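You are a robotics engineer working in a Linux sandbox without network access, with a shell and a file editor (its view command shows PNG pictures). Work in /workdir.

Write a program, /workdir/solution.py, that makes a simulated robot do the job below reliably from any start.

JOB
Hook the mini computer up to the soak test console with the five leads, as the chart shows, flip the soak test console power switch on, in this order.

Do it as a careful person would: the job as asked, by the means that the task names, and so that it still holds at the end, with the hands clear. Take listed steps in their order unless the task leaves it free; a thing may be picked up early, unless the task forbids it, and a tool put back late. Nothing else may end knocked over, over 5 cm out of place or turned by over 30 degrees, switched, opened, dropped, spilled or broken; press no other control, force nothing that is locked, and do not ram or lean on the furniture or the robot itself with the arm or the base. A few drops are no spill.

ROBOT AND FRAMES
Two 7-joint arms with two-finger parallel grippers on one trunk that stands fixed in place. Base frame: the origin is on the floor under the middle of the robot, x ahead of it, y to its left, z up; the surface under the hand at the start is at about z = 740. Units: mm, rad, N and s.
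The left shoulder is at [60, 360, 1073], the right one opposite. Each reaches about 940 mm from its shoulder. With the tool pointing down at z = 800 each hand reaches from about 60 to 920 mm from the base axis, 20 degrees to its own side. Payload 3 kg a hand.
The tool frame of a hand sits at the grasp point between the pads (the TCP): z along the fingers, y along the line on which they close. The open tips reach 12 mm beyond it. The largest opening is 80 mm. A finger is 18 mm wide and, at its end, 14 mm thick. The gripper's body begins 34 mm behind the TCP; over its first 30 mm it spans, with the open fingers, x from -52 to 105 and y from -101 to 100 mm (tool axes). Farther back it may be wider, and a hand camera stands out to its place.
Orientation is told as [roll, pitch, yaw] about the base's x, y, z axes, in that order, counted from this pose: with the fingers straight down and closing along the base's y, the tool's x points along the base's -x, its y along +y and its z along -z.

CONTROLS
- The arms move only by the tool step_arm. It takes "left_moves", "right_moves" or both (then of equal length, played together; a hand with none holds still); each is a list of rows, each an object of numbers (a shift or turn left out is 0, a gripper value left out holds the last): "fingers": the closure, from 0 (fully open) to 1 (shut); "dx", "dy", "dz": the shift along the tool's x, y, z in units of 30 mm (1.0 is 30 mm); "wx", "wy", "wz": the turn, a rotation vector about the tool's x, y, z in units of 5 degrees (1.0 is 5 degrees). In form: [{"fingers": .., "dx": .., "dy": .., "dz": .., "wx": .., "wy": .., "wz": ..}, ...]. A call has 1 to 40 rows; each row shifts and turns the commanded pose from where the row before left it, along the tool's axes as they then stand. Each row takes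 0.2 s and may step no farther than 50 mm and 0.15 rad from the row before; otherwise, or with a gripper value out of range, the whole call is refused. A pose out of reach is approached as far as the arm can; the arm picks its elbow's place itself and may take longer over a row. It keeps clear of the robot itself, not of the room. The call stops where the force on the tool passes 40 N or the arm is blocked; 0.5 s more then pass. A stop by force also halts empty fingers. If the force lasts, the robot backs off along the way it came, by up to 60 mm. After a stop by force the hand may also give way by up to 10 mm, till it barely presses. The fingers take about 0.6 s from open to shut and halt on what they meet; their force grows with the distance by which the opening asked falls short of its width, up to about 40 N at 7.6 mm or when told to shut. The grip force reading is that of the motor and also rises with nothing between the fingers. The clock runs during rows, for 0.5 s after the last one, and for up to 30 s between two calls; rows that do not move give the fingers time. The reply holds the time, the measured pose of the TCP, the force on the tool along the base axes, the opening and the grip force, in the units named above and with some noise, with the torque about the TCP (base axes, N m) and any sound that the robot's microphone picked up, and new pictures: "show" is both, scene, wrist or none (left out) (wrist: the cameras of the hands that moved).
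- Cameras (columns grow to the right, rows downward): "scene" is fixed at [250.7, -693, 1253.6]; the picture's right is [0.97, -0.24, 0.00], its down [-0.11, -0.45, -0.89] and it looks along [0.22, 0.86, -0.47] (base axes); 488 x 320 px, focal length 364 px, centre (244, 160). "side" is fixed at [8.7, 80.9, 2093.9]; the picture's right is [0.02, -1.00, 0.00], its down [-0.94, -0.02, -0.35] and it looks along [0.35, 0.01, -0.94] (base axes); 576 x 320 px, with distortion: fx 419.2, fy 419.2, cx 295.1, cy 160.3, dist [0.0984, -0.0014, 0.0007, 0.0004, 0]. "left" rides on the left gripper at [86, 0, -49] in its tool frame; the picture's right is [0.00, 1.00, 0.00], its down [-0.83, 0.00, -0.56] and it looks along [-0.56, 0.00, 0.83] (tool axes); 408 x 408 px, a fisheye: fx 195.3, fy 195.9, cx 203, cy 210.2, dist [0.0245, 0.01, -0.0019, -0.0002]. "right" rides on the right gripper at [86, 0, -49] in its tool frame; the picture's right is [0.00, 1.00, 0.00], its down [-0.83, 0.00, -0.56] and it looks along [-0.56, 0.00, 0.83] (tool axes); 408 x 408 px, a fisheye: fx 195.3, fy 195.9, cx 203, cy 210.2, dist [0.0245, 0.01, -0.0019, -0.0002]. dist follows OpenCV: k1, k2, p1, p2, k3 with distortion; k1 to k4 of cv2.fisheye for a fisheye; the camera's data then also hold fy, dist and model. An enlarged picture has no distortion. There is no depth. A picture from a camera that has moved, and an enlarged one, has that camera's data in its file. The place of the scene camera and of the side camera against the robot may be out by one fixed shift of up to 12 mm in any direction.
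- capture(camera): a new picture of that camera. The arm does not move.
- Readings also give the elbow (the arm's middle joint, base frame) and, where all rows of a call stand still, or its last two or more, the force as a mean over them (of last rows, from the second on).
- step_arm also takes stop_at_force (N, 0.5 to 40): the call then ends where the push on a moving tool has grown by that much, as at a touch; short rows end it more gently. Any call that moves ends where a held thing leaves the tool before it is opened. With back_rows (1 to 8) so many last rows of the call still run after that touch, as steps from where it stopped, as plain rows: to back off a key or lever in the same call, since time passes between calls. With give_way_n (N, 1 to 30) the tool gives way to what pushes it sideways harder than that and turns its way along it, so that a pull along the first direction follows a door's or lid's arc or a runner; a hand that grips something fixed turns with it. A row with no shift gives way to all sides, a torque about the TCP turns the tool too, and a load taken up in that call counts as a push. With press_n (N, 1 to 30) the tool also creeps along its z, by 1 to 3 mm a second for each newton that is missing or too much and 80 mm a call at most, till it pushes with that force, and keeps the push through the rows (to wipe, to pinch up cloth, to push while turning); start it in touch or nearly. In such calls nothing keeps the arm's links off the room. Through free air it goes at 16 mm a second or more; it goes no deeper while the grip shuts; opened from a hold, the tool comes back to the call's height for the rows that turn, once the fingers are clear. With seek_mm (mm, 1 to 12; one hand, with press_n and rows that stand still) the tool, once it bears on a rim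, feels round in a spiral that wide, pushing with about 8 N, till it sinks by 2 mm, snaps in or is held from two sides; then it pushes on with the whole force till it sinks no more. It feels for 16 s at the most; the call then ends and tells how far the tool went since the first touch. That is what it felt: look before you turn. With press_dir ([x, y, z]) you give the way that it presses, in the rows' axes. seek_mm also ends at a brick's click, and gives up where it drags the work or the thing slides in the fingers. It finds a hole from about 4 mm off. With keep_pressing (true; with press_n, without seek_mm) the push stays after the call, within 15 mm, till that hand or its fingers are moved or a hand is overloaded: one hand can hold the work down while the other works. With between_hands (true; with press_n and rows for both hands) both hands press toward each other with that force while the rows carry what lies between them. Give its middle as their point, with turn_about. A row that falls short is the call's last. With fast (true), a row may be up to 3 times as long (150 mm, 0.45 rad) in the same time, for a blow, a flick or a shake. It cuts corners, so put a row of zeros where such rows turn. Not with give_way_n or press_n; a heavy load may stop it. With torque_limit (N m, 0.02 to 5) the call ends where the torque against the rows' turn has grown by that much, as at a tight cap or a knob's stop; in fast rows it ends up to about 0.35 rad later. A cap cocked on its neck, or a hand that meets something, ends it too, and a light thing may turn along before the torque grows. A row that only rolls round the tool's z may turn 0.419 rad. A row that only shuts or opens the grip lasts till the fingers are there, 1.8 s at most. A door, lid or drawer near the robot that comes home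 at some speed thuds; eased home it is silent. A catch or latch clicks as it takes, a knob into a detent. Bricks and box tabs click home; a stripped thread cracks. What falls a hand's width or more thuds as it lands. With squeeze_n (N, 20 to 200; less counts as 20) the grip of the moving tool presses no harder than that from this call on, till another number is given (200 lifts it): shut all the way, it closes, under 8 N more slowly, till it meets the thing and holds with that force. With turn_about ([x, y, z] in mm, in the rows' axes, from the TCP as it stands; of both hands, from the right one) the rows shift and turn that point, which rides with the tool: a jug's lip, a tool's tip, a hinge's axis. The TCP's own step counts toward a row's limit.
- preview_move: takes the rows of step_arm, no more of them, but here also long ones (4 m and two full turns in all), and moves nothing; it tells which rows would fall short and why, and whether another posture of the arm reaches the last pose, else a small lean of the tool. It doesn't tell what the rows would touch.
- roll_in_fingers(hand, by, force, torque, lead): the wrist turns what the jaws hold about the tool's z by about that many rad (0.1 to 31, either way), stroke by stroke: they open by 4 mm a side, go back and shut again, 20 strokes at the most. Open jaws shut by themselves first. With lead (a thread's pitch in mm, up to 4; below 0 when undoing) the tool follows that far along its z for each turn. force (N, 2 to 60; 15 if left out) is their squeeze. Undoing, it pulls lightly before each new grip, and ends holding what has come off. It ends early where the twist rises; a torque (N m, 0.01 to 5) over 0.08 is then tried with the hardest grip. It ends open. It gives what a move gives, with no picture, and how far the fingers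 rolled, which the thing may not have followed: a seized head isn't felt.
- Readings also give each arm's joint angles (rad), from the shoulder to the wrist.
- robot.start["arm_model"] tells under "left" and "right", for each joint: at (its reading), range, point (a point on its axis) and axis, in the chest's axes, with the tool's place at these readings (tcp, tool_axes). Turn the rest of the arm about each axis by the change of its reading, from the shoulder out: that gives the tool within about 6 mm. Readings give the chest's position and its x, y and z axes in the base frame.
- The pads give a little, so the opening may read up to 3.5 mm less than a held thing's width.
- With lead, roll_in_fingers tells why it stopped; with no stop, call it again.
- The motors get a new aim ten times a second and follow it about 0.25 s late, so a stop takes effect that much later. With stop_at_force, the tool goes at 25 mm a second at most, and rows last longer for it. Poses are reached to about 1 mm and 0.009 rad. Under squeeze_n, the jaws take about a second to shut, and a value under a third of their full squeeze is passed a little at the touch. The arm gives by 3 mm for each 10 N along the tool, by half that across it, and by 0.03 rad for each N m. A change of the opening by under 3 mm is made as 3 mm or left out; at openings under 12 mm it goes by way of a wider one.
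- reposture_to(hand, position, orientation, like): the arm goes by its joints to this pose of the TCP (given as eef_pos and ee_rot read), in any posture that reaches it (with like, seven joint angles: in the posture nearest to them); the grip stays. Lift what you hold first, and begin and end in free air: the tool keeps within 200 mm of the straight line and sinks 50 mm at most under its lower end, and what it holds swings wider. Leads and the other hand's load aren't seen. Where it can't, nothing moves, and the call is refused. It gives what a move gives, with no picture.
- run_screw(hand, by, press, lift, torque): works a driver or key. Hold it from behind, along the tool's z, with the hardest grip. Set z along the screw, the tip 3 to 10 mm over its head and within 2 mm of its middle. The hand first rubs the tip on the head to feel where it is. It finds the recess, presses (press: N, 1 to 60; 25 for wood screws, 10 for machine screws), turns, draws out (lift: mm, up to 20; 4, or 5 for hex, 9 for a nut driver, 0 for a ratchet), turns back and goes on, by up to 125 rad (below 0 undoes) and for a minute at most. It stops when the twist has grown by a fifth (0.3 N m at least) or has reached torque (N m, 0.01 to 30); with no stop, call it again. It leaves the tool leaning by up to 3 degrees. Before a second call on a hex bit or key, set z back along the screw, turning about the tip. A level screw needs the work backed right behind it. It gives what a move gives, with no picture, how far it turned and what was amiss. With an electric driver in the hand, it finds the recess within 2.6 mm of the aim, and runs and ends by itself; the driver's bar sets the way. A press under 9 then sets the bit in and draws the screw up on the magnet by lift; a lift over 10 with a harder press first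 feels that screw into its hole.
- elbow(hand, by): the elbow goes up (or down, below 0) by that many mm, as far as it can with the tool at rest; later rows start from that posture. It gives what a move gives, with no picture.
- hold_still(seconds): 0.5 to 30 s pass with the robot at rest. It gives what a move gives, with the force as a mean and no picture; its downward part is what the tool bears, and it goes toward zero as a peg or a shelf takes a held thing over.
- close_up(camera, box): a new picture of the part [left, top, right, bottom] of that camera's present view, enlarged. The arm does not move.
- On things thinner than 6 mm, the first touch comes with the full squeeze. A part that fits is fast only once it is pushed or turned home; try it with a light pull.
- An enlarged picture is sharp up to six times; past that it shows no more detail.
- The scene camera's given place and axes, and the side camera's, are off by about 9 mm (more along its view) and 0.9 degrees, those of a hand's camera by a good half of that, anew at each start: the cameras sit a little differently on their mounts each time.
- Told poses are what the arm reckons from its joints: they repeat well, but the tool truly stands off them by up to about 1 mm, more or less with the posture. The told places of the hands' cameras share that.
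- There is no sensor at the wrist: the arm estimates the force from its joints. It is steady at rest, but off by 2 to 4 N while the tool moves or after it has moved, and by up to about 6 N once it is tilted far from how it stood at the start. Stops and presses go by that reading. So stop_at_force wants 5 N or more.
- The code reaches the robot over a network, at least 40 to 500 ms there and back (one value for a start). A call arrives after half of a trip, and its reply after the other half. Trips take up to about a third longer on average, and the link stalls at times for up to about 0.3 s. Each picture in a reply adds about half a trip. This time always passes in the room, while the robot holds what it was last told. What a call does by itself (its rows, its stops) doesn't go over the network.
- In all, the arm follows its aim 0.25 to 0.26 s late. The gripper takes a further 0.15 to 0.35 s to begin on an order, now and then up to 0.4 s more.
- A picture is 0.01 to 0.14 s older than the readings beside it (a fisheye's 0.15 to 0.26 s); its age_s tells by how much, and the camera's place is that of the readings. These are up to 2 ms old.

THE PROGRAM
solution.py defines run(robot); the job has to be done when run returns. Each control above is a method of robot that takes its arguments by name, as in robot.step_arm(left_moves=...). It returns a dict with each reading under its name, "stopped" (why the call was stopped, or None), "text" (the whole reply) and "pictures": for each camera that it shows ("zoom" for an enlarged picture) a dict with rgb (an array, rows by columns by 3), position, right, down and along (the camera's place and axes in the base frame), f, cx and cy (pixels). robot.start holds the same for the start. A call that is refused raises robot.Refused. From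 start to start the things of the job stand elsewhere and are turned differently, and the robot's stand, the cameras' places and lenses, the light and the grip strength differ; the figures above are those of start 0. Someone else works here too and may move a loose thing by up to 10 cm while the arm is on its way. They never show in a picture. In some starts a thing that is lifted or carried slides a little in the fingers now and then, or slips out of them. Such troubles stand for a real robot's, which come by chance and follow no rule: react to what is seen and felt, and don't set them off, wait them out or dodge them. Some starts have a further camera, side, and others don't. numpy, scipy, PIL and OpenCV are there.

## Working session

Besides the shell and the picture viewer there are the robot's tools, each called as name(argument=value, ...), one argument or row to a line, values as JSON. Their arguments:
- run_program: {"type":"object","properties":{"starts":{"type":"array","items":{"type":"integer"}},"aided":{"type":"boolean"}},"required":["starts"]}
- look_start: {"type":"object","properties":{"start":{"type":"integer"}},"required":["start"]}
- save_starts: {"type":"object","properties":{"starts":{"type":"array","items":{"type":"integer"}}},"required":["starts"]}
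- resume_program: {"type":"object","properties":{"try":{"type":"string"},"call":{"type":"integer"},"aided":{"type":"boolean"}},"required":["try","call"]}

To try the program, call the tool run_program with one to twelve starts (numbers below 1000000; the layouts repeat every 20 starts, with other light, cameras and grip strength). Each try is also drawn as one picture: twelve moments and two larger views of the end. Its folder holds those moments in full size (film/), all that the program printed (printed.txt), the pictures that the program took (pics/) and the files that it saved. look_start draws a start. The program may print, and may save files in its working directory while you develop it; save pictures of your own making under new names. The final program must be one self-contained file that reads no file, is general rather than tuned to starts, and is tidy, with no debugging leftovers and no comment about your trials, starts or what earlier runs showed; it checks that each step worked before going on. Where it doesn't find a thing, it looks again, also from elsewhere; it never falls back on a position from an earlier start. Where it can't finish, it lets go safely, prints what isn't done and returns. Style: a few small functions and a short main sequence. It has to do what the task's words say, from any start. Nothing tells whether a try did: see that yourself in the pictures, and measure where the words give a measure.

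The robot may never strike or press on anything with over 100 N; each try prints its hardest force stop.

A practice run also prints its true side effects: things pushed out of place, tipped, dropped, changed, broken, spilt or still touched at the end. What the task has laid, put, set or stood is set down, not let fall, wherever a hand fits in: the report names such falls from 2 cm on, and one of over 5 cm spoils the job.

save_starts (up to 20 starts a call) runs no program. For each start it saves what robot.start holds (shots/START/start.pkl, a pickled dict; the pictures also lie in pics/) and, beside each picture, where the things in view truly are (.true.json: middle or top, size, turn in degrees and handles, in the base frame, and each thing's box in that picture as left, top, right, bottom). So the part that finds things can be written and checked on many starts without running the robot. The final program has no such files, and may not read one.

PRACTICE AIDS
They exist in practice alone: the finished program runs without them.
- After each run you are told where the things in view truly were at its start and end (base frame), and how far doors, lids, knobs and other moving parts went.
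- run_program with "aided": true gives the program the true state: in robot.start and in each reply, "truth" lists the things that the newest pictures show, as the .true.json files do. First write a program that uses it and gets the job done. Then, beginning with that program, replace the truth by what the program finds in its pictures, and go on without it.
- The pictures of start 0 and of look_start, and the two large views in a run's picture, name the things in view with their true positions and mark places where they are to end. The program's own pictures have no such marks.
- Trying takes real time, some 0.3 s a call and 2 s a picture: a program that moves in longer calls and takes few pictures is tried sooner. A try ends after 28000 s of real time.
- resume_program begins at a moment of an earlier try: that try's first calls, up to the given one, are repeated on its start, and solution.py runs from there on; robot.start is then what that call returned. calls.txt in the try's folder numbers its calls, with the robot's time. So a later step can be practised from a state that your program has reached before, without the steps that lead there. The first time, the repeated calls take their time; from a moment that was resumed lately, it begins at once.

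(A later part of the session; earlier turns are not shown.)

run_program(
  starts=[324,325,326,327,328,329,390,331,332,333,360,342],
)

```text
start 324: the program ran to its end; ended at 1046 s after 706 calls; force stops 2, the hardest at 42 N; side effects: none; picture: runs/066_start324/film.png
truly, at the start (base frame, mm): red power lead middle [570.0, 122.0, 742.0]; red power plug middle [566.0, 357.0, 746.0], turned 2.0 degrees; red power plug middle [579.0, -114.0, 746.0], turned -173.0 degrees; black video lead middle [606.0, 219.0, 742.0]; black video plug middle [596.0, 453.0, 745.0], turned -1.0 degrees; black video plug middle [615.0, -16.0, 745.0], turned -179.0 degrees; blue usb lead middle [432.0, 105.0, 742.0]; blue usb plug middle [413.0, 342.0, 745.0], turned 4.0 degrees; blue usb plug middle [450.0, -131.0, 745.0], turned -176.0 degrees; yellow network lead middle [548.0, 184.0, 742.0]; yellow network plug middle [551.0, 423.0, 746.0], turned 0.0 degrees; yellow network plug middle [549.0, -55.0, 746.0], turned 180.0 degrees; green sound lead middle [462.0, 223.0, 742.0]; green sound plug middle [464.0, 462.0, 745.0], turned 0.0 degrees; green sound plug middle [461.0, -15.0, 745.0], turned 180.0 degrees; soak test console power switch middle [662.0, -68.0, 839.0], turned to -0.0 degrees (shut 0.0, open 26.0)
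truly, at the end (base frame, mm): red power lead middle [544.0, 259.0, 758.0]; red power plug middle [634.0, 427.0, 782.0], turned -89.0 degrees; red power plug middle [634.0, 97.0, 782.0], turned -90.0 degrees; black video lead middle [523.0, 263.0, 758.0]; black video plug middle [632.0, 393.0, 781.0], turned -90.0 degrees; black video plug middle [632.0, 132.0, 782.0], turned -90.0 degrees; blue usb lead middle [541.0, 155.0, 766.0]; blue usb plug middle [633.0, 323.0, 782.0], turned -89.0 degrees; blue usb plug middle [633.0, -7.0, 782.0], turned -90.0 degrees; yellow network lead middle [533.0, 169.0, 758.0]; yellow network plug middle [636.0, 290.0, 782.0], turned -89.0 degrees; yellow network plug middle [636.0, 28.0, 782.0], turned -90.0 degrees; green sound lead middle [531.0, 100.0, 760.0]; green sound plug middle [637.0, 231.0, 782.0], turned -90.0 degrees; green sound plug middle [637.0, -41.0, 782.0], turned -90.0 degrees; soak test console power switch middle [685.0, -73.0, 839.0], turned to 26.0 degrees (shut 0.0, open 26.0)
truly, parts that move: soak test console power switch turns from 0 (shut) to 26 (open) degrees: -0 at the start, -0 to 26 on the way, 26 at the end

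start 325: the program ran to its end; ended at 1241 s after 761 calls; force stops 6, the hardest at 45 N; side effects: none; picture: runs/066_start325/film.png
truly, at the start (base frame, mm): red power lead middle [482.0, 64.0, 742.0]; red power plug middle [487.0, 301.0, 746.0], turned -1.0 degrees; red power plug middle [477.0, -174.0, 746.0], turned 179.0 degrees; black video lead middle [516.0, 127.0, 744.0]; black video plug middle [538.0, 363.0, 745.0], turned -1.0 degrees; black video plug middle [449.0, -100.0, 746.0], turned 150.0 degrees; blue usb lead middle [368.0, 88.0, 742.0]; blue usb plug middle [369.0, 325.0, 745.0], turned 0.0 degrees; blue usb plug middle [367.0, -150.0, 745.0], turned 180.0 degrees; yellow network lead middle [506.0, -7.0, 744.0]; yellow network plug middle [519.0, 220.0, 746.0], turned -22.0 degrees; yellow network plug middle [542.0, -238.0, 746.0], turned -178.0 degrees; green sound lead middle [411.0, 86.0, 742.0]; green sound plug middle [412.0, 325.0, 745.0], turned 0.0 degrees; green sound plug middle [409.0, -153.0, 745.0], turned 180.0 degrees; soak test console power switch middle [620.0, -162.0, 839.0], turned to -0.0 degrees (shut 0.0, open 26.0)
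truly, at the end (base frame, mm): red power lead middle [494.0, 161.0, 756.0]; red power plug middle [584.0, 335.0, 782.0], turned -89.0 degrees; red power plug middle [583.0, 3.0, 781.0], turned -91.0 degrees; black video lead middle [476.0, 172.0, 758.0]; black video plug middle [582.0, 301.0, 782.0], turned -90.0 degrees; black video plug middle [582.0, 38.0, 782.0], turned -90.0 degrees; blue usb lead middle [492.0, 61.0, 766.0]; blue usb plug middle [583.0, 231.0, 782.0], turned -89.0 degrees; blue usb plug middle [583.0, -101.0, 782.0], turned -90.0 degrees; yellow network lead middle [494.0, 44.0, 758.0]; yellow network plug middle [586.0, 198.0, 782.0], turned -89.0 degrees; yellow network plug middle [586.0, -66.0, 782.0], turned -89.0 degrees; green sound lead middle [480.0, 4.0, 759.0]; green sound plug middle [587.0, 139.0, 782.0], turned -90.0 degrees; green sound plug middle [587.0, -134.0, 782.0], turned -90.0 degrees; soak test console power switch middle [635.0, -167.0, 839.0], turned to 26.0 degrees (shut 0.0, open 26.0)
truly, parts that move: soak test console power switch turns from 0 (shut) to 26 (open) degrees: -0 at the start, -0 to 26 on the way, 26 at the end

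start 326: the program ran to its end; ended at 1849 s after 1015 calls; force stops 1, the hardest at 42 N; side effects: none; picture: runs/066_start326/film.png
truly, at the start (base frame, mm): red power lead middle [464.0, -48.0, 742.0]; red power plug middle [443.0, 185.0, 746.0], turned -5.0 degrees; red power plug middle [508.0, -279.0, 746.0], turned -173.0 degrees; black video lead middle [544.0, 85.0, 742.0]; black video plug middle [553.0, 323.0, 745.0], turned -2.0 degrees; black video plug middle [534.0, -154.0, 745.0], turned 178.0 degrees; blue usb lead middle [358.0, -7.0, 742.0]; blue usb plug middle [353.0, 230.0, 745.0], turned 1.0 degrees; blue usb plug middle [363.0, -245.0, 745.0], turned -179.0 degrees; yellow network lead middle [443.0, -17.0, 743.0]; yellow network plug middle [497.0, 213.0, 746.0], turned -9.0 degrees; yellow network plug middle [428.0, -249.0, 746.0], turned -168.0 degrees; green sound lead middle [406.0, -15.0, 742.0]; green sound plug middle [416.0, 223.0, 745.0], turned -2.0 degrees; green sound plug middle [396.0, -254.0, 745.0], turned 178.0 degrees; soak test console power switch middle [600.0, -183.0, 839.0], turned to -0.0 degrees (shut 0.0, open 26.0)
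truly, at the end (base frame, mm): red power lead middle [487.0, 135.0, 759.0]; red power plug middle [584.0, 291.0, 782.0], turned -89.0 degrees; red power plug middle [584.0, -17.0, 782.0], turned -90.0 degrees; black video lead middle [471.0, 137.0, 755.0]; black video plug middle [582.0, 257.0, 781.0], turned -90.0 degrees; black video plug middle [582.0, 19.0, 781.0], turned -89.0 degrees; blue usb lead middle [484.0, 31.0, 765.0]; blue usb plug middle [583.0, 187.0, 782.0], turned -89.0 degrees; blue usb plug middle [583.0, -120.0, 782.0], turned -90.0 degrees; yellow network lead middle [474.0, 36.0, 758.0]; yellow network plug middle [586.0, 154.0, 782.0], turned -90.0 degrees; yellow network plug middle [586.0, -85.0, 782.0], turned -90.0 degrees; green sound lead middle [475.0, -28.0, 759.0]; green sound plug middle [587.0, 95.0, 782.0], turned -90.0 degrees; green sound plug middle [587.0, -154.0, 782.0], turned -90.0 degrees; soak test console power switch middle [635.0, -186.0, 839.0], turned to 26.0 degrees (shut 0.0, open 26.0)
truly, parts that move: soak test console power switch turns from 0 (shut) to 26 (open) degrees: -0 at the start, -0 to 26 on the way, 26 at the end

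start 327: the program ran to its end; ended at 1586 s after 1048 calls; force stops 4, the hardest at 45 N; side effects: none; picture: runs/066_start327/film.png
truly, at the start (base frame, mm): red power lead middle [381.0, 174.0, 743.0]; red power plug middle [395.0, 410.0, 746.0], turned -7.0 degrees; red power plug middle [368.0, -62.0, 746.0], turned 178.0 degrees; black video lead middle [430.0, 168.0, 743.0]; black video plug middle [440.0, 404.0, 745.0], turned -3.0 degrees; black video plug middle [416.0, -66.0, 745.0], turned 177.0 degrees; blue usb lead middle [270.0, 135.0, 742.0]; blue usb plug middle [282.0, 372.0, 745.0], turned -3.0 degrees; blue usb plug middle [258.0, -103.0, 745.0], turned 177.0 degrees; yellow network lead middle [450.0, 75.0, 743.0]; yellow network plug middle [464.0, 304.0, 746.0], turned -14.0 degrees; yellow network plug middle [483.0, -158.0, 747.0], turned -172.0 degrees; green sound lead middle [393.0, 268.0, 743.0]; green sound plug middle [425.0, 502.0, 745.0], turned -5.0 degrees; green sound plug middle [387.0, 36.0, 746.0], turned -166.0 degrees; soak test console power switch middle [504.0, -59.0, 839.0], turned to -0.0 degrees (shut 0.0, open 26.0)
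truly, at the end (base frame, mm): red power lead middle [386.0, 259.0, 757.0]; red power plug middle [482.0, 415.0, 781.0], turned -89.0 degrees; red power plug middle [484.0, 108.0, 782.0], turned -90.0 degrees; black video lead middle [372.0, 255.0, 759.0]; black video plug middle [482.0, 382.0, 782.0], turned -90.0 degrees; black video plug middle [482.0, 143.0, 781.0], turned -88.0 degrees; blue usb lead middle [385.0, 156.0, 762.0]; blue usb plug middle [483.0, 312.0, 782.0], turned -90.0 degrees; blue usb plug middle [483.0, 5.0, 781.0], turned -91.0 degrees; yellow network lead middle [390.0, 144.0, 757.0]; yellow network plug middle [486.0, 279.0, 782.0], turned -91.0 degrees; yellow network plug middle [486.0, 40.0, 782.0], turned -89.0 degrees; green sound lead middle [380.0, 109.0, 757.0]; green sound plug middle [487.0, 220.0, 782.0], turned -90.0 degrees; green sound plug middle [487.0, -29.0, 782.0], turned -90.0 degrees; soak test console power switch middle [535.0, -61.0, 839.0], turned to 26.0 degrees (shut 0.0, open 26.0)
truly, parts that move: soak test console power switch turns from 0 (shut) to 26 (open) degrees: -0 at the start, -0 to 26 on the way, 26 at the end

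start 328: the program ran to its end; ended at 1122 s after 759 calls; force stops 4, the hardest at 45 N; side effects: none; picture: runs/066_start328/film.png
truly, at the start (base frame, mm): red power lead middle [354.0, 169.0, 743.0]; red power plug middle [351.0, 406.0, 746.0], turned 3.0 degrees; red power plug middle [374.0, -67.0, 746.0], turned -171.0 degrees; black video lead middle [446.0, 128.0, 742.0]; black video plug middle [447.0, 366.0, 745.0], turned 0.0 degrees; black video plug middle [446.0, -111.0, 745.0], turned 180.0 degrees; blue usb lead middle [269.0, 163.0, 742.0]; blue usb plug middle [263.0, 400.0, 745.0], turned 1.0 degrees; blue usb plug middle [274.0, -74.0, 745.0], turned -179.0 degrees; yellow network lead middle [372.0, 31.0, 742.0]; yellow network plug middle [409.0, 264.0, 746.0], turned -9.0 degrees; yellow network plug middle [333.0, -203.0, 746.0], turned 168.0 degrees; green sound lead middle [319.0, 137.0, 742.0]; green sound plug middle [321.0, 376.0, 745.0], turned -1.0 degrees; green sound plug middle [317.0, -102.0, 745.0], turned 179.0 degrees; soak test console power switch middle [521.0, -113.0, 839.0], turned to -0.0 degrees (shut 0.0, open 26.0)
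truly, at the end (base frame, mm): red power lead middle [385.0, 210.0, 759.0]; red power plug middle [484.0, 370.0, 782.0], turned -89.0 degrees; red power plug middle [484.0, 55.0, 782.0], turned -91.0 degrees; black video lead middle [375.0, 213.0, 757.0]; black video plug middle [482.0, 336.0, 782.0], turned -90.0 degrees; black video plug middle [482.0, 91.0, 781.0], turned -90.0 degrees; blue usb lead middle [386.0, 106.0, 765.0]; blue usb plug middle [483.0, 266.0, 782.0], turned -90.0 degrees; blue usb plug middle [483.0, -48.0, 782.0], turned -91.0 degrees; yellow network lead middle [379.0, 85.0, 757.0]; yellow network plug middle [486.0, 233.0, 782.0], turned -89.0 degrees; yellow network plug middle [486.0, -13.0, 782.0], turned -89.0 degrees; green sound lead middle [376.0, 50.0, 761.0]; green sound plug middle [487.0, 174.0, 782.0], turned -90.0 degrees; green sound plug middle [487.0, -82.0, 782.0], turned -90.0 degrees; soak test console power switch middle [535.0, -114.0, 839.0], turned to 26.0 degrees (shut 0.0, open 26.0)
truly, parts that move: soak test console power switch turns from 0 (shut) to 26 (open) degrees: -0 at the start, -0 to 26 on the way, 26 at the end

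start 329: the program ran to its end; ended at 1176 s after 762 calls; force stops 8, the hardest at 45 N; side effects: none; picture: runs/066_start329/film.png
truly, at the start (base frame, mm): red power lead middle [363.0, 46.0, 742.0]; red power plug middle [362.0, 283.0, 746.0], turned 0.0 degrees; red power plug middle [364.0, -192.0, 746.0], turned -180.0 degrees; black video lead middle [538.0, 137.0, 742.0]; black video plug middle [538.0, 375.0, 745.0], turned 0.0 degrees; black video plug middle [538.0, -101.0, 745.0], turned -180.0 degrees; blue usb lead middle [478.0, 188.0, 742.0]; blue usb plug middle [486.0, 426.0, 745.0], turned -2.0 degrees; blue usb plug middle [470.0, -49.0, 745.0], turned 178.0 degrees; yellow network lead middle [492.0, -2.0, 742.0]; yellow network plug middle [484.0, 236.0, 746.0], turned 2.0 degrees; yellow network plug middle [500.0, -241.0, 746.0], turned -178.0 degrees; green sound lead middle [419.0, 37.0, 742.0]; green sound plug middle [440.0, 275.0, 745.0], turned -5.0 degrees; green sound plug middle [398.0, -201.0, 745.0], turned 175.0 degrees; soak test console power switch middle [602.0, -126.0, 839.0], turned to -0.0 degrees (shut 0.0, open 26.0)
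truly, at the end (base frame, mm): red power lead middle [493.0, 204.0, 767.0]; red power plug middle [584.0, 375.0, 782.0], turned -89.0 degrees; red power plug middle [583.0, 38.0, 782.0], turned -91.0 degrees; black video lead middle [475.0, 207.0, 757.0]; black video plug middle [582.0, 342.0, 782.0], turned -90.0 degrees; black video plug middle [582.0, 73.0, 781.0], turned -90.0 degrees; blue usb lead middle [494.0, 101.0, 764.0]; blue usb plug middle [583.0, 271.0, 782.0], turned -89.0 degrees; blue usb plug middle [583.0, -65.0, 782.0], turned -91.0 degrees; yellow network lead middle [479.0, 102.0, 757.0]; yellow network plug middle [586.0, 238.0, 782.0], turned -90.0 degrees; yellow network plug middle [586.0, -31.0, 782.0], turned -90.0 degrees; green sound lead middle [481.0, 39.0, 759.0]; green sound plug middle [587.0, 179.0, 782.0], turned -90.0 degrees; green sound plug middle [587.0, -100.0, 782.0], turned -90.0 degrees; soak test console power switch middle [635.0, -132.0, 839.0], turned to 26.0 degrees (shut 0.0, open 26.0)
truly, parts that move: soak test console power switch turns from 0 (shut) to 26 (open) degrees: -0 at the start, -0 to 26 on the way, 26 at the end

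start 390: the program ran to its end; ended at 1633 s after 1008 calls; force stops 3, the hardest at 42 N; side effects: none; picture: runs/066_start390/film.png
truly, at the start (base frame, mm): red power lead middle [358.0, 123.0, 745.0]; red power plug middle [349.0, 358.0, 746.0], turned 1.0 degrees; red power plug middle [393.0, -110.0, 747.0], turned -163.0 degrees; black video lead middle [437.0, 174.0, 742.0]; black video plug middle [438.0, 413.0, 745.0], turned 0.0 degrees; black video plug middle [436.0, -64.0, 745.0], turned 180.0 degrees; blue usb lead middle [288.0, 33.0, 742.0]; blue usb plug middle [272.0, 270.0, 745.0], turned 4.0 degrees; blue usb plug middle [303.0, -204.0, 745.0], turned -176.0 degrees; yellow network lead middle [377.0, 25.0, 743.0]; yellow network plug middle [390.0, 259.0, 746.0], turned 1.0 degrees; yellow network plug middle [366.0, -212.0, 746.0], turned 179.0 degrees; green sound lead middle [350.0, 181.0, 743.0]; green sound plug middle [398.0, 411.0, 745.0], turned -8.0 degrees; green sound plug middle [315.0, -49.0, 745.0], turned -179.0 degrees; soak test console power switch middle [505.0, -116.0, 839.0], turned to -0.0 degrees (shut 0.0, open 26.0)
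truly, at the end (base frame, mm): red power lead middle [403.0, 189.0, 768.0]; red power plug middle [483.0, 378.0, 782.0], turned -89.0 degrees; red power plug middle [483.0, 45.0, 782.0], turned -89.0 degrees; black video lead middle [377.0, 220.0, 755.0]; black video plug middle [482.0, 345.0, 781.0], turned -90.0 degrees; black video plug middle [482.0, 81.0, 781.0], turned -91.0 degrees; blue usb lead middle [392.0, 107.0, 762.0]; blue usb plug middle [482.0, 274.0, 782.0], turned -88.0 degrees; blue usb plug middle [483.0, -58.0, 782.0], turned -90.0 degrees; yellow network lead middle [406.0, 82.0, 759.0]; yellow network plug middle [485.0, 241.0, 782.0], turned -89.0 degrees; yellow network plug middle [486.0, -24.0, 782.0], turned -89.0 degrees; green sound lead middle [392.0, 76.0, 768.0]; green sound plug middle [486.0, 182.0, 782.0], turned -90.0 degrees; green sound plug middle [487.0, -92.0, 782.0], turned -91.0 degrees; soak test console power switch middle [535.0, -124.0, 839.0], turned to 26.0 degrees (shut 0.0, open 26.0)
truly, parts that move: soak test console power switch turns from 0 (shut) to 26 (open) degrees: -0 at the start, -0 to 26 on the way, 26 at the end

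start 331: the program ran to its end; ended at 1180 s after 710 calls; force stops 2, the hardest at 42 N; side effects: none; picture: runs/066_start331/film.png
truly, at the start (base frame, mm): red power lead middle [482.0, 238.0, 744.0]; red power plug middle [502.0, 475.0, 746.0], turned -3.0 degrees; red power plug middle [463.0, 2.0, 746.0], turned 177.0 degrees; black video lead middle [533.0, 187.0, 742.0]; black video plug middle [539.0, 425.0, 745.0], turned -1.0 degrees; black video plug middle [528.0, -51.0, 745.0], turned 179.0 degrees; blue usb lead middle [415.0, 191.0, 742.0]; blue usb plug middle [385.0, 423.0, 745.0], turned -1.0 degrees; blue usb plug middle [411.0, -38.0, 745.0], turned 163.0 degrees; yellow network lead middle [503.0, 118.0, 743.0]; yellow network plug middle [507.0, 353.0, 748.0], turned 2.0 degrees; yellow network plug middle [503.0, -119.0, 746.0], turned -180.0 degrees; green sound lead middle [371.0, 90.0, 742.0]; green sound plug middle [355.0, 328.0, 745.0], turned 4.0 degrees; green sound plug middle [392.0, -146.0, 745.0], turned -171.0 degrees; soak test console power switch middle [606.0, -68.0, 839.0], turned to -0.0 degrees (shut 0.0, open 26.0)
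truly, at the end (base frame, mm): red power lead middle [498.0, 263.0, 756.0]; red power plug middle [584.0, 441.0, 782.0], turned -89.0 degrees; red power plug middle [584.0, 99.0, 782.0], turned -91.0 degrees; black video lead middle [477.0, 273.0, 758.0]; black video plug middle [582.0, 408.0, 781.0], turned -90.0 degrees; black video plug middle [582.0, 134.0, 782.0], turned -91.0 degrees; blue usb lead middle [496.0, 165.0, 763.0]; blue usb plug middle [583.0, 337.0, 782.0], turned -89.0 degrees; blue usb plug middle [583.0, -5.0, 782.0], turned -91.0 degrees; yellow network lead middle [496.0, 152.0, 759.0]; yellow network plug middle [586.0, 304.0, 782.0], turned -90.0 degrees; yellow network plug middle [586.0, 30.0, 782.0], turned -90.0 degrees; green sound lead middle [481.0, 102.0, 759.0]; green sound plug middle [587.0, 245.0, 782.0], turned -90.0 degrees; green sound plug middle [587.0, -39.0, 782.0], turned -90.0 degrees; soak test console power switch middle [635.0, -71.0, 839.0], turned to 26.0 degrees (shut 0.0, open 26.0)
truly, parts that move: soak test console power switch turns from 0 (shut) to 26 (open) degrees: -0 at the start, -0 to 26 on the way, 26 at the end

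start 332: the program ran to its end; ended at 1368 s after 929 calls; force stops 2, the hardest at 43 N; side effects: none; picture: runs/066_start332/film.png
truly, at the start (base frame, mm): red power lead middle [304.0, 106.0, 742.0]; red power plug middle [357.0, 335.0, 746.0], turned -14.0 degrees; red power plug middle [261.0, -127.0, 746.0], turned 169.0 degrees; black video lead middle [380.0, 166.0, 744.0]; black video plug middle [420.0, 399.0, 745.0], turned -10.0 degrees; black video plug middle [323.0, -64.0, 748.0], turned 162.0 degrees; blue usb lead middle [291.0, 217.0, 744.0]; blue usb plug middle [333.0, 446.0, 745.0], turned -14.0 degrees; blue usb plug middle [306.0, -10.0, 746.0], turned -157.0 degrees; yellow network lead middle [414.0, 69.0, 743.0]; yellow network plug middle [395.0, 306.0, 747.0], turned 7.0 degrees; yellow network plug middle [431.0, -169.0, 746.0], turned -176.0 degrees; green sound lead middle [312.0, 93.0, 744.0]; green sound plug middle [288.0, 326.0, 746.0], turned -6.0 degrees; green sound plug middle [350.0, -139.0, 745.0], turned -175.0 degrees; soak test console power switch middle [527.0, -70.0, 839.0], turned to -0.0 degrees (shut 0.0, open 26.0)
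truly, at the end (base frame, mm): red power lead middle [391.0, 265.0, 763.0]; red power plug middle [484.0, 438.0, 782.0], turned -88.0 degrees; red power plug middle [483.0, 100.0, 782.0], turned -91.0 degrees; black video lead middle [381.0, 262.0, 757.0]; black video plug middle [482.0, 405.0, 781.0], turned -90.0 degrees; black video plug middle [482.0, 135.0, 781.0], turned -89.0 degrees; blue usb lead middle [396.0, 163.0, 763.0]; blue usb plug middle [483.0, 335.0, 782.0], turned -89.0 degrees; blue usb plug middle [483.0, -4.0, 782.0], turned -90.0 degrees; yellow network lead middle [381.0, 161.0, 756.0]; yellow network plug middle [486.0, 302.0, 782.0], turned -90.0 degrees; yellow network plug middle [486.0, 31.0, 782.0], turned -90.0 degrees; green sound lead middle [381.0, 99.0, 758.0]; green sound plug middle [487.0, 243.0, 782.0], turned -90.0 degrees; green sound plug middle [487.0, -37.0, 782.0], turned -90.0 degrees; soak test console power switch middle [535.0, -69.0, 839.0], turned to 26.0 degrees (shut 0.0, open 26.0)
truly, parts that move: soak test console power switch turns from 0 (shut) to 26 (open) degrees: -0 at the start, -0 to 26 on the way, 26 at the end

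start 333: the program ran to its end; ended at 1136 s after 742 calls; force stops 6, the hardest at 42 N; side effects: none; picture: runs/066_start333/film.png
truly, at the start (base frame, mm): red power lead middle [395.0, -48.0, 743.0]; red power plug middle [361.0, 185.0, 746.0], turned 9.0 degrees; red power plug middle [444.0, -279.0, 746.0], turned -166.0 degrees; black video lead middle [412.0, 53.0, 742.0]; black video plug middle [396.0, 289.0, 745.0], turned 4.0 degrees; black video plug middle [468.0, -174.0, 745.0], turned -154.0 degrees; blue usb lead middle [296.0, 43.0, 742.0]; blue usb plug middle [257.0, 269.0, 745.0], turned 5.0 degrees; blue usb plug middle [323.0, -184.0, 745.0], turned 170.0 degrees; yellow network lead middle [390.0, -70.0, 743.0]; yellow network plug middle [389.0, 168.0, 747.0], turned 0.0 degrees; yellow network plug middle [397.0, -310.0, 746.0], turned 180.0 degrees; green sound lead middle [292.0, -51.0, 743.0]; green sound plug middle [311.0, 186.0, 745.0], turned -6.0 degrees; green sound plug middle [272.0, -287.0, 745.0], turned 175.0 degrees; soak test console power switch middle [520.0, -231.0, 839.0], turned to -0.0 degrees (shut 0.0, open 26.0)
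truly, at the end (base frame, mm): red power lead middle [392.0, 102.0, 765.0]; red power plug middle [484.0, 270.0, 782.0], turned -89.0 degrees; red power plug middle [484.0, -61.0, 782.0], turned -91.0 degrees; black video lead middle [375.0, 100.0, 756.0]; black video plug middle [482.0, 237.0, 782.0], turned -90.0 degrees; black video plug middle [482.0, -26.0, 782.0], turned -90.0 degrees; blue usb lead middle [392.0, -1.0, 765.0]; blue usb plug middle [483.0, 167.0, 782.0], turned -89.0 degrees; blue usb plug middle [483.0, -165.0, 782.0], turned -90.0 degrees; yellow network lead middle [377.0, -4.0, 757.0]; yellow network plug middle [486.0, 133.0, 782.0], turned -89.0 degrees; yellow network plug middle [486.0, -130.0, 782.0], turned -90.0 degrees; green sound lead middle [380.0, -62.0, 760.0]; green sound plug middle [487.0, 74.0, 782.0], turned -90.0 degrees; green sound plug middle [487.0, -199.0, 782.0], turned -90.0 degrees; soak test console power switch middle [535.0, -231.0, 839.0], turned to 26.0 degrees (shut 0.0, open 26.0)
truly, parts that move: soak test console power switch turns from 0 (shut) to 26 (open) degrees: -0 at the start, -0 to 26 on the way, 26 at the end

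start 360: the program ran to its end; ended at 1220 s after 777 calls; force stops 1, the hardest at 40 N; side effects: none; picture: runs/066_start360/film.png
truly, at the start (base frame, mm): red power lead middle [367.0, 7.0, 742.0]; red power plug middle [347.0, 243.0, 746.0], turned 5.0 degrees; red power plug middle [387.0, -230.0, 746.0], turned -175.0 degrees; black video lead middle [413.0, 137.0, 742.0]; black video plug middle [408.0, 376.0, 745.0], turned 1.0 degrees; black video plug middle [417.0, -101.0, 745.0], turned -180.0 degrees; blue usb lead middle [278.0, 126.0, 742.0]; blue usb plug middle [291.0, 363.0, 745.0], turned -3.0 degrees; blue usb plug middle [264.0, -111.0, 745.0], turned 177.0 degrees; yellow network lead middle [447.0, 46.0, 742.0]; yellow network plug middle [463.0, 284.0, 746.0], turned -4.0 degrees; yellow network plug middle [430.0, -192.0, 746.0], turned 174.0 degrees; green sound lead middle [319.0, 161.0, 742.0]; green sound plug middle [328.0, 400.0, 745.0], turned -2.0 degrees; green sound plug middle [310.0, -78.0, 745.0], turned 178.0 degrees; soak test console power switch middle [522.0, -110.0, 839.0], turned to -0.0 degrees (shut 0.0, open 26.0)
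truly, at the end (base frame, mm): red power lead middle [385.0, 208.0, 761.0]; red power plug middle [484.0, 364.0, 782.0], turned -89.0 degrees; red power plug middle [483.0, 55.0, 781.0], turned -90.0 degrees; black video lead middle [370.0, 208.0, 756.0]; black video plug middle [482.0, 330.0, 781.0], turned -90.0 degrees; black video plug middle [481.0, 90.0, 781.0], turned -90.0 degrees; blue usb lead middle [384.0, 103.0, 765.0]; blue usb plug middle [483.0, 261.0, 782.0], turned -90.0 degrees; blue usb plug middle [483.0, -48.0, 782.0], turned -90.0 degrees; yellow network lead middle [379.0, 93.0, 756.0]; yellow network plug middle [486.0, 228.0, 782.0], turned -91.0 degrees; yellow network plug middle [486.0, -14.0, 782.0], turned -89.0 degrees; green sound lead middle [374.0, 46.0, 760.0]; green sound plug middle [487.0, 168.0, 782.0], turned -90.0 degrees; green sound plug middle [487.0, -82.0, 782.0], turned -90.0 degrees; soak test console power switch middle [535.0, -114.0, 839.0], turned to 26.0 degrees (shut 0.0, open 26.0)
truly, parts that move: soak test console power switch turns from 0 (shut) to 26 (open) degrees: -0 at the start, -0 to 26 on the way, 26 at the end

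start 342: the program ran to its end; ended at 1562 s after 989 calls; force stops 4, the hardest at 44 N; side effects: none; picture: runs/066_start342/film.png
truly, at the start (base frame, mm): red power lead middle [371.0, 54.0, 742.0]; red power plug middle [368.0, 291.0, 746.0], turned 1.0 degrees; red power plug middle [374.0, -184.0, 746.0], turned -179.0 degrees; black video lead middle [434.0, 51.0, 743.0]; black video plug middle [431.0, 288.0, 745.0], turned 0.0 degrees; black video plug middle [461.0, -184.0, 746.0], turned -167.0 degrees; blue usb lead middle [282.0, 12.0, 743.0]; blue usb plug middle [296.0, 248.0, 749.0], turned -5.0 degrees; blue usb plug middle [280.0, -226.0, 745.0], turned 180.0 degrees; yellow network lead middle [424.0, -37.0, 744.0]; yellow network plug middle [404.0, 198.0, 747.0], turned 4.0 degrees; yellow network plug middle [442.0, -272.0, 746.0], turned -175.0 degrees; green sound lead middle [301.0, 146.0, 742.0]; green sound plug middle [297.0, 384.0, 745.0], turned 0.0 degrees; green sound plug middle [302.0, -91.0, 745.0], turned -180.0 degrees; soak test console power switch middle [520.0, -177.0, 839.0], turned to -0.0 degrees (shut 0.0, open 26.0)
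truly, at the end (base frame, mm): red power lead middle [385.0, 149.0, 763.0]; red power plug middle [484.0, 304.0, 782.0], turned -89.0 degrees; red power plug middle [484.0, -3.0, 782.0], turned -90.0 degrees; black video lead middle [370.0, 145.0, 757.0]; black video plug middle [482.0, 271.0, 781.0], turned -90.0 degrees; black video plug middle [482.0, 33.0, 781.0], turned -89.0 degrees; blue usb lead middle [384.0, 43.0, 766.0]; blue usb plug middle [483.0, 200.0, 782.0], turned -89.0 degrees; blue usb plug middle [483.0, -106.0, 782.0], turned -90.0 degrees; yellow network lead middle [374.0, 38.0, 756.0]; yellow network plug middle [486.0, 167.0, 782.0], turned -89.0 degrees; yellow network plug middle [486.0, -71.0, 782.0], turned -90.0 degrees; green sound lead middle [377.0, -5.0, 762.0]; green sound plug middle [487.0, 108.0, 782.0], turned -90.0 degrees; green sound plug middle [487.0, -140.0, 782.0], turned -90.0 degrees; soak test console power switch middle [535.0, -172.0, 839.0], turned to 26.0 degrees (shut 0.0, open 26.0)
truly, parts that move: soak test console power switch turns from 0 (shut) to 26 (open) degrees: -0 at the start, -0 to 26 on the way, 26 at the end
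```

```bash
cd /workdir; cmp solution.py runs/066_start342/solution.py && echo "identical to tested file"; python -m py_compile solution.py && echo compiles; grep -n -i "# dev\|truth\|pickle\|[^_.a-z]open(\|imread\|imwrite\|trial\|earlier run\|start [0-9]" solution.py; grep -n "^import\|^from\|print(" solution.py; cat runs/066_start*/printed.txt | wc -c; tail -20 solution.py
```

```text
identical to tested file
compiles
11:from collections import Counter, namedtuple
12:from contextlib import suppress
13:from itertools import product
15:import cv2
16:import numpy as np
17:from scipy.spatial.transform import Rotation
1431:        print(f'Stopped, as {trouble}. Not done:', ', '.join(missing + ['the console is not switched on']))
0


def run(robot):
    bench = Bench(robot)
    try:
        for action, (arm, case) in product((find_case, calibrate), zip(bench.arms, ORDER)):
            action(bench, arm, case)
        for action, case in product((find_panel, square), reversed(ORDER)):
            persist(bench, action, case)
        hook_up(bench, 'computer')
        while hook_up(bench, 'console') and hook_up(bench, 'computer'):
            pass
        switch_on(bench)
    except Trouble as trouble:
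        missing = [f'the {colour} lead is not in the {case}' for case in ORDER for colour in bench.waiting(case)]
        print(f'Stopped, as {trouble}. Not done:', ', '.join(missing + ['the console is not switched on']))
    with suppress(Trouble):
        let_go(bench.arm, 135)
        if len(bench.cases) == len(CASES):
            bench.arm.park(bench.obstacles())
```

View /workdir/runs/066_start360/film.png

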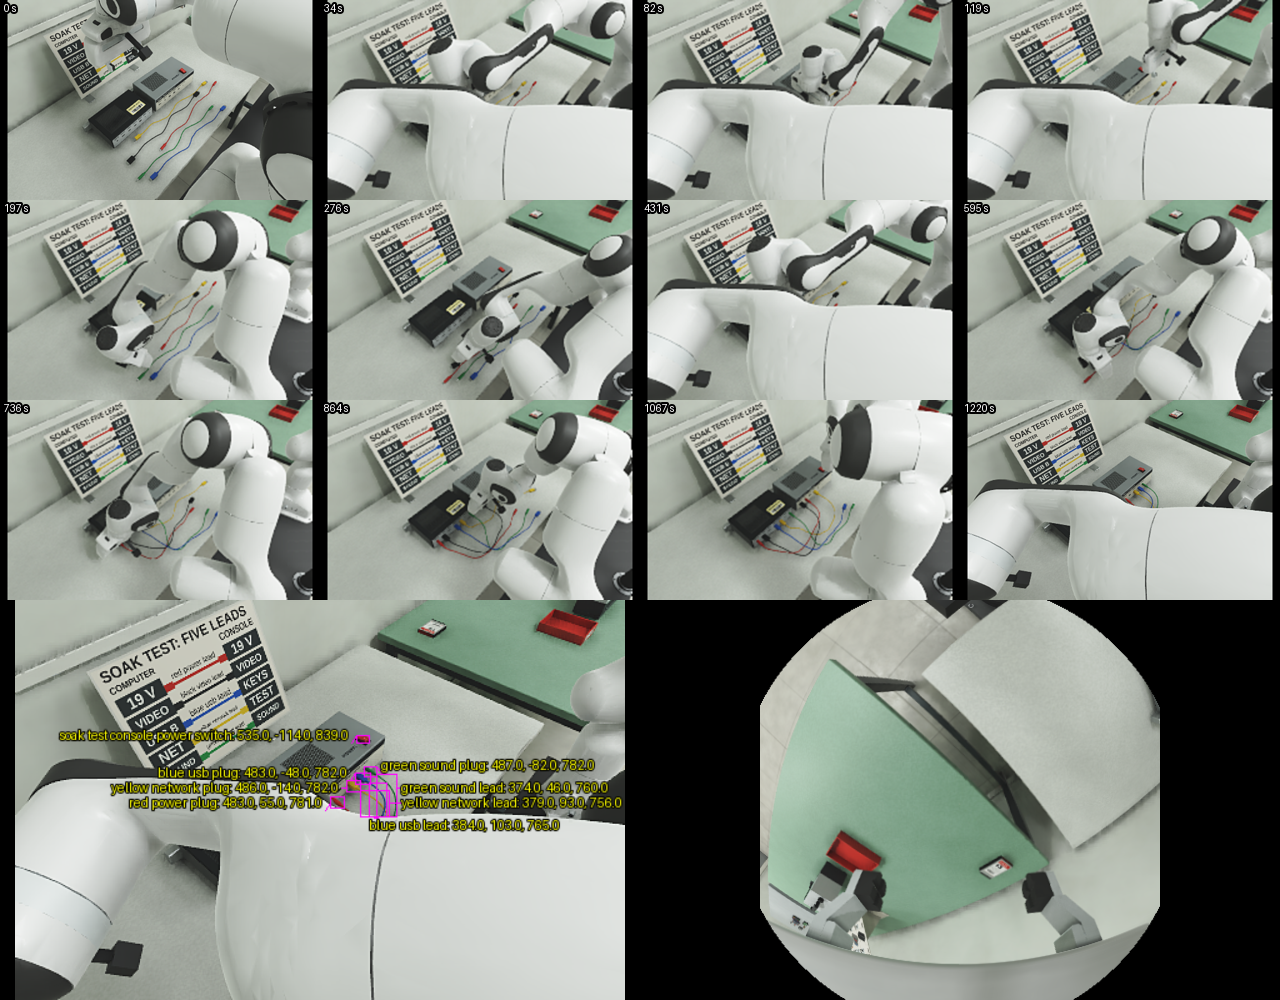

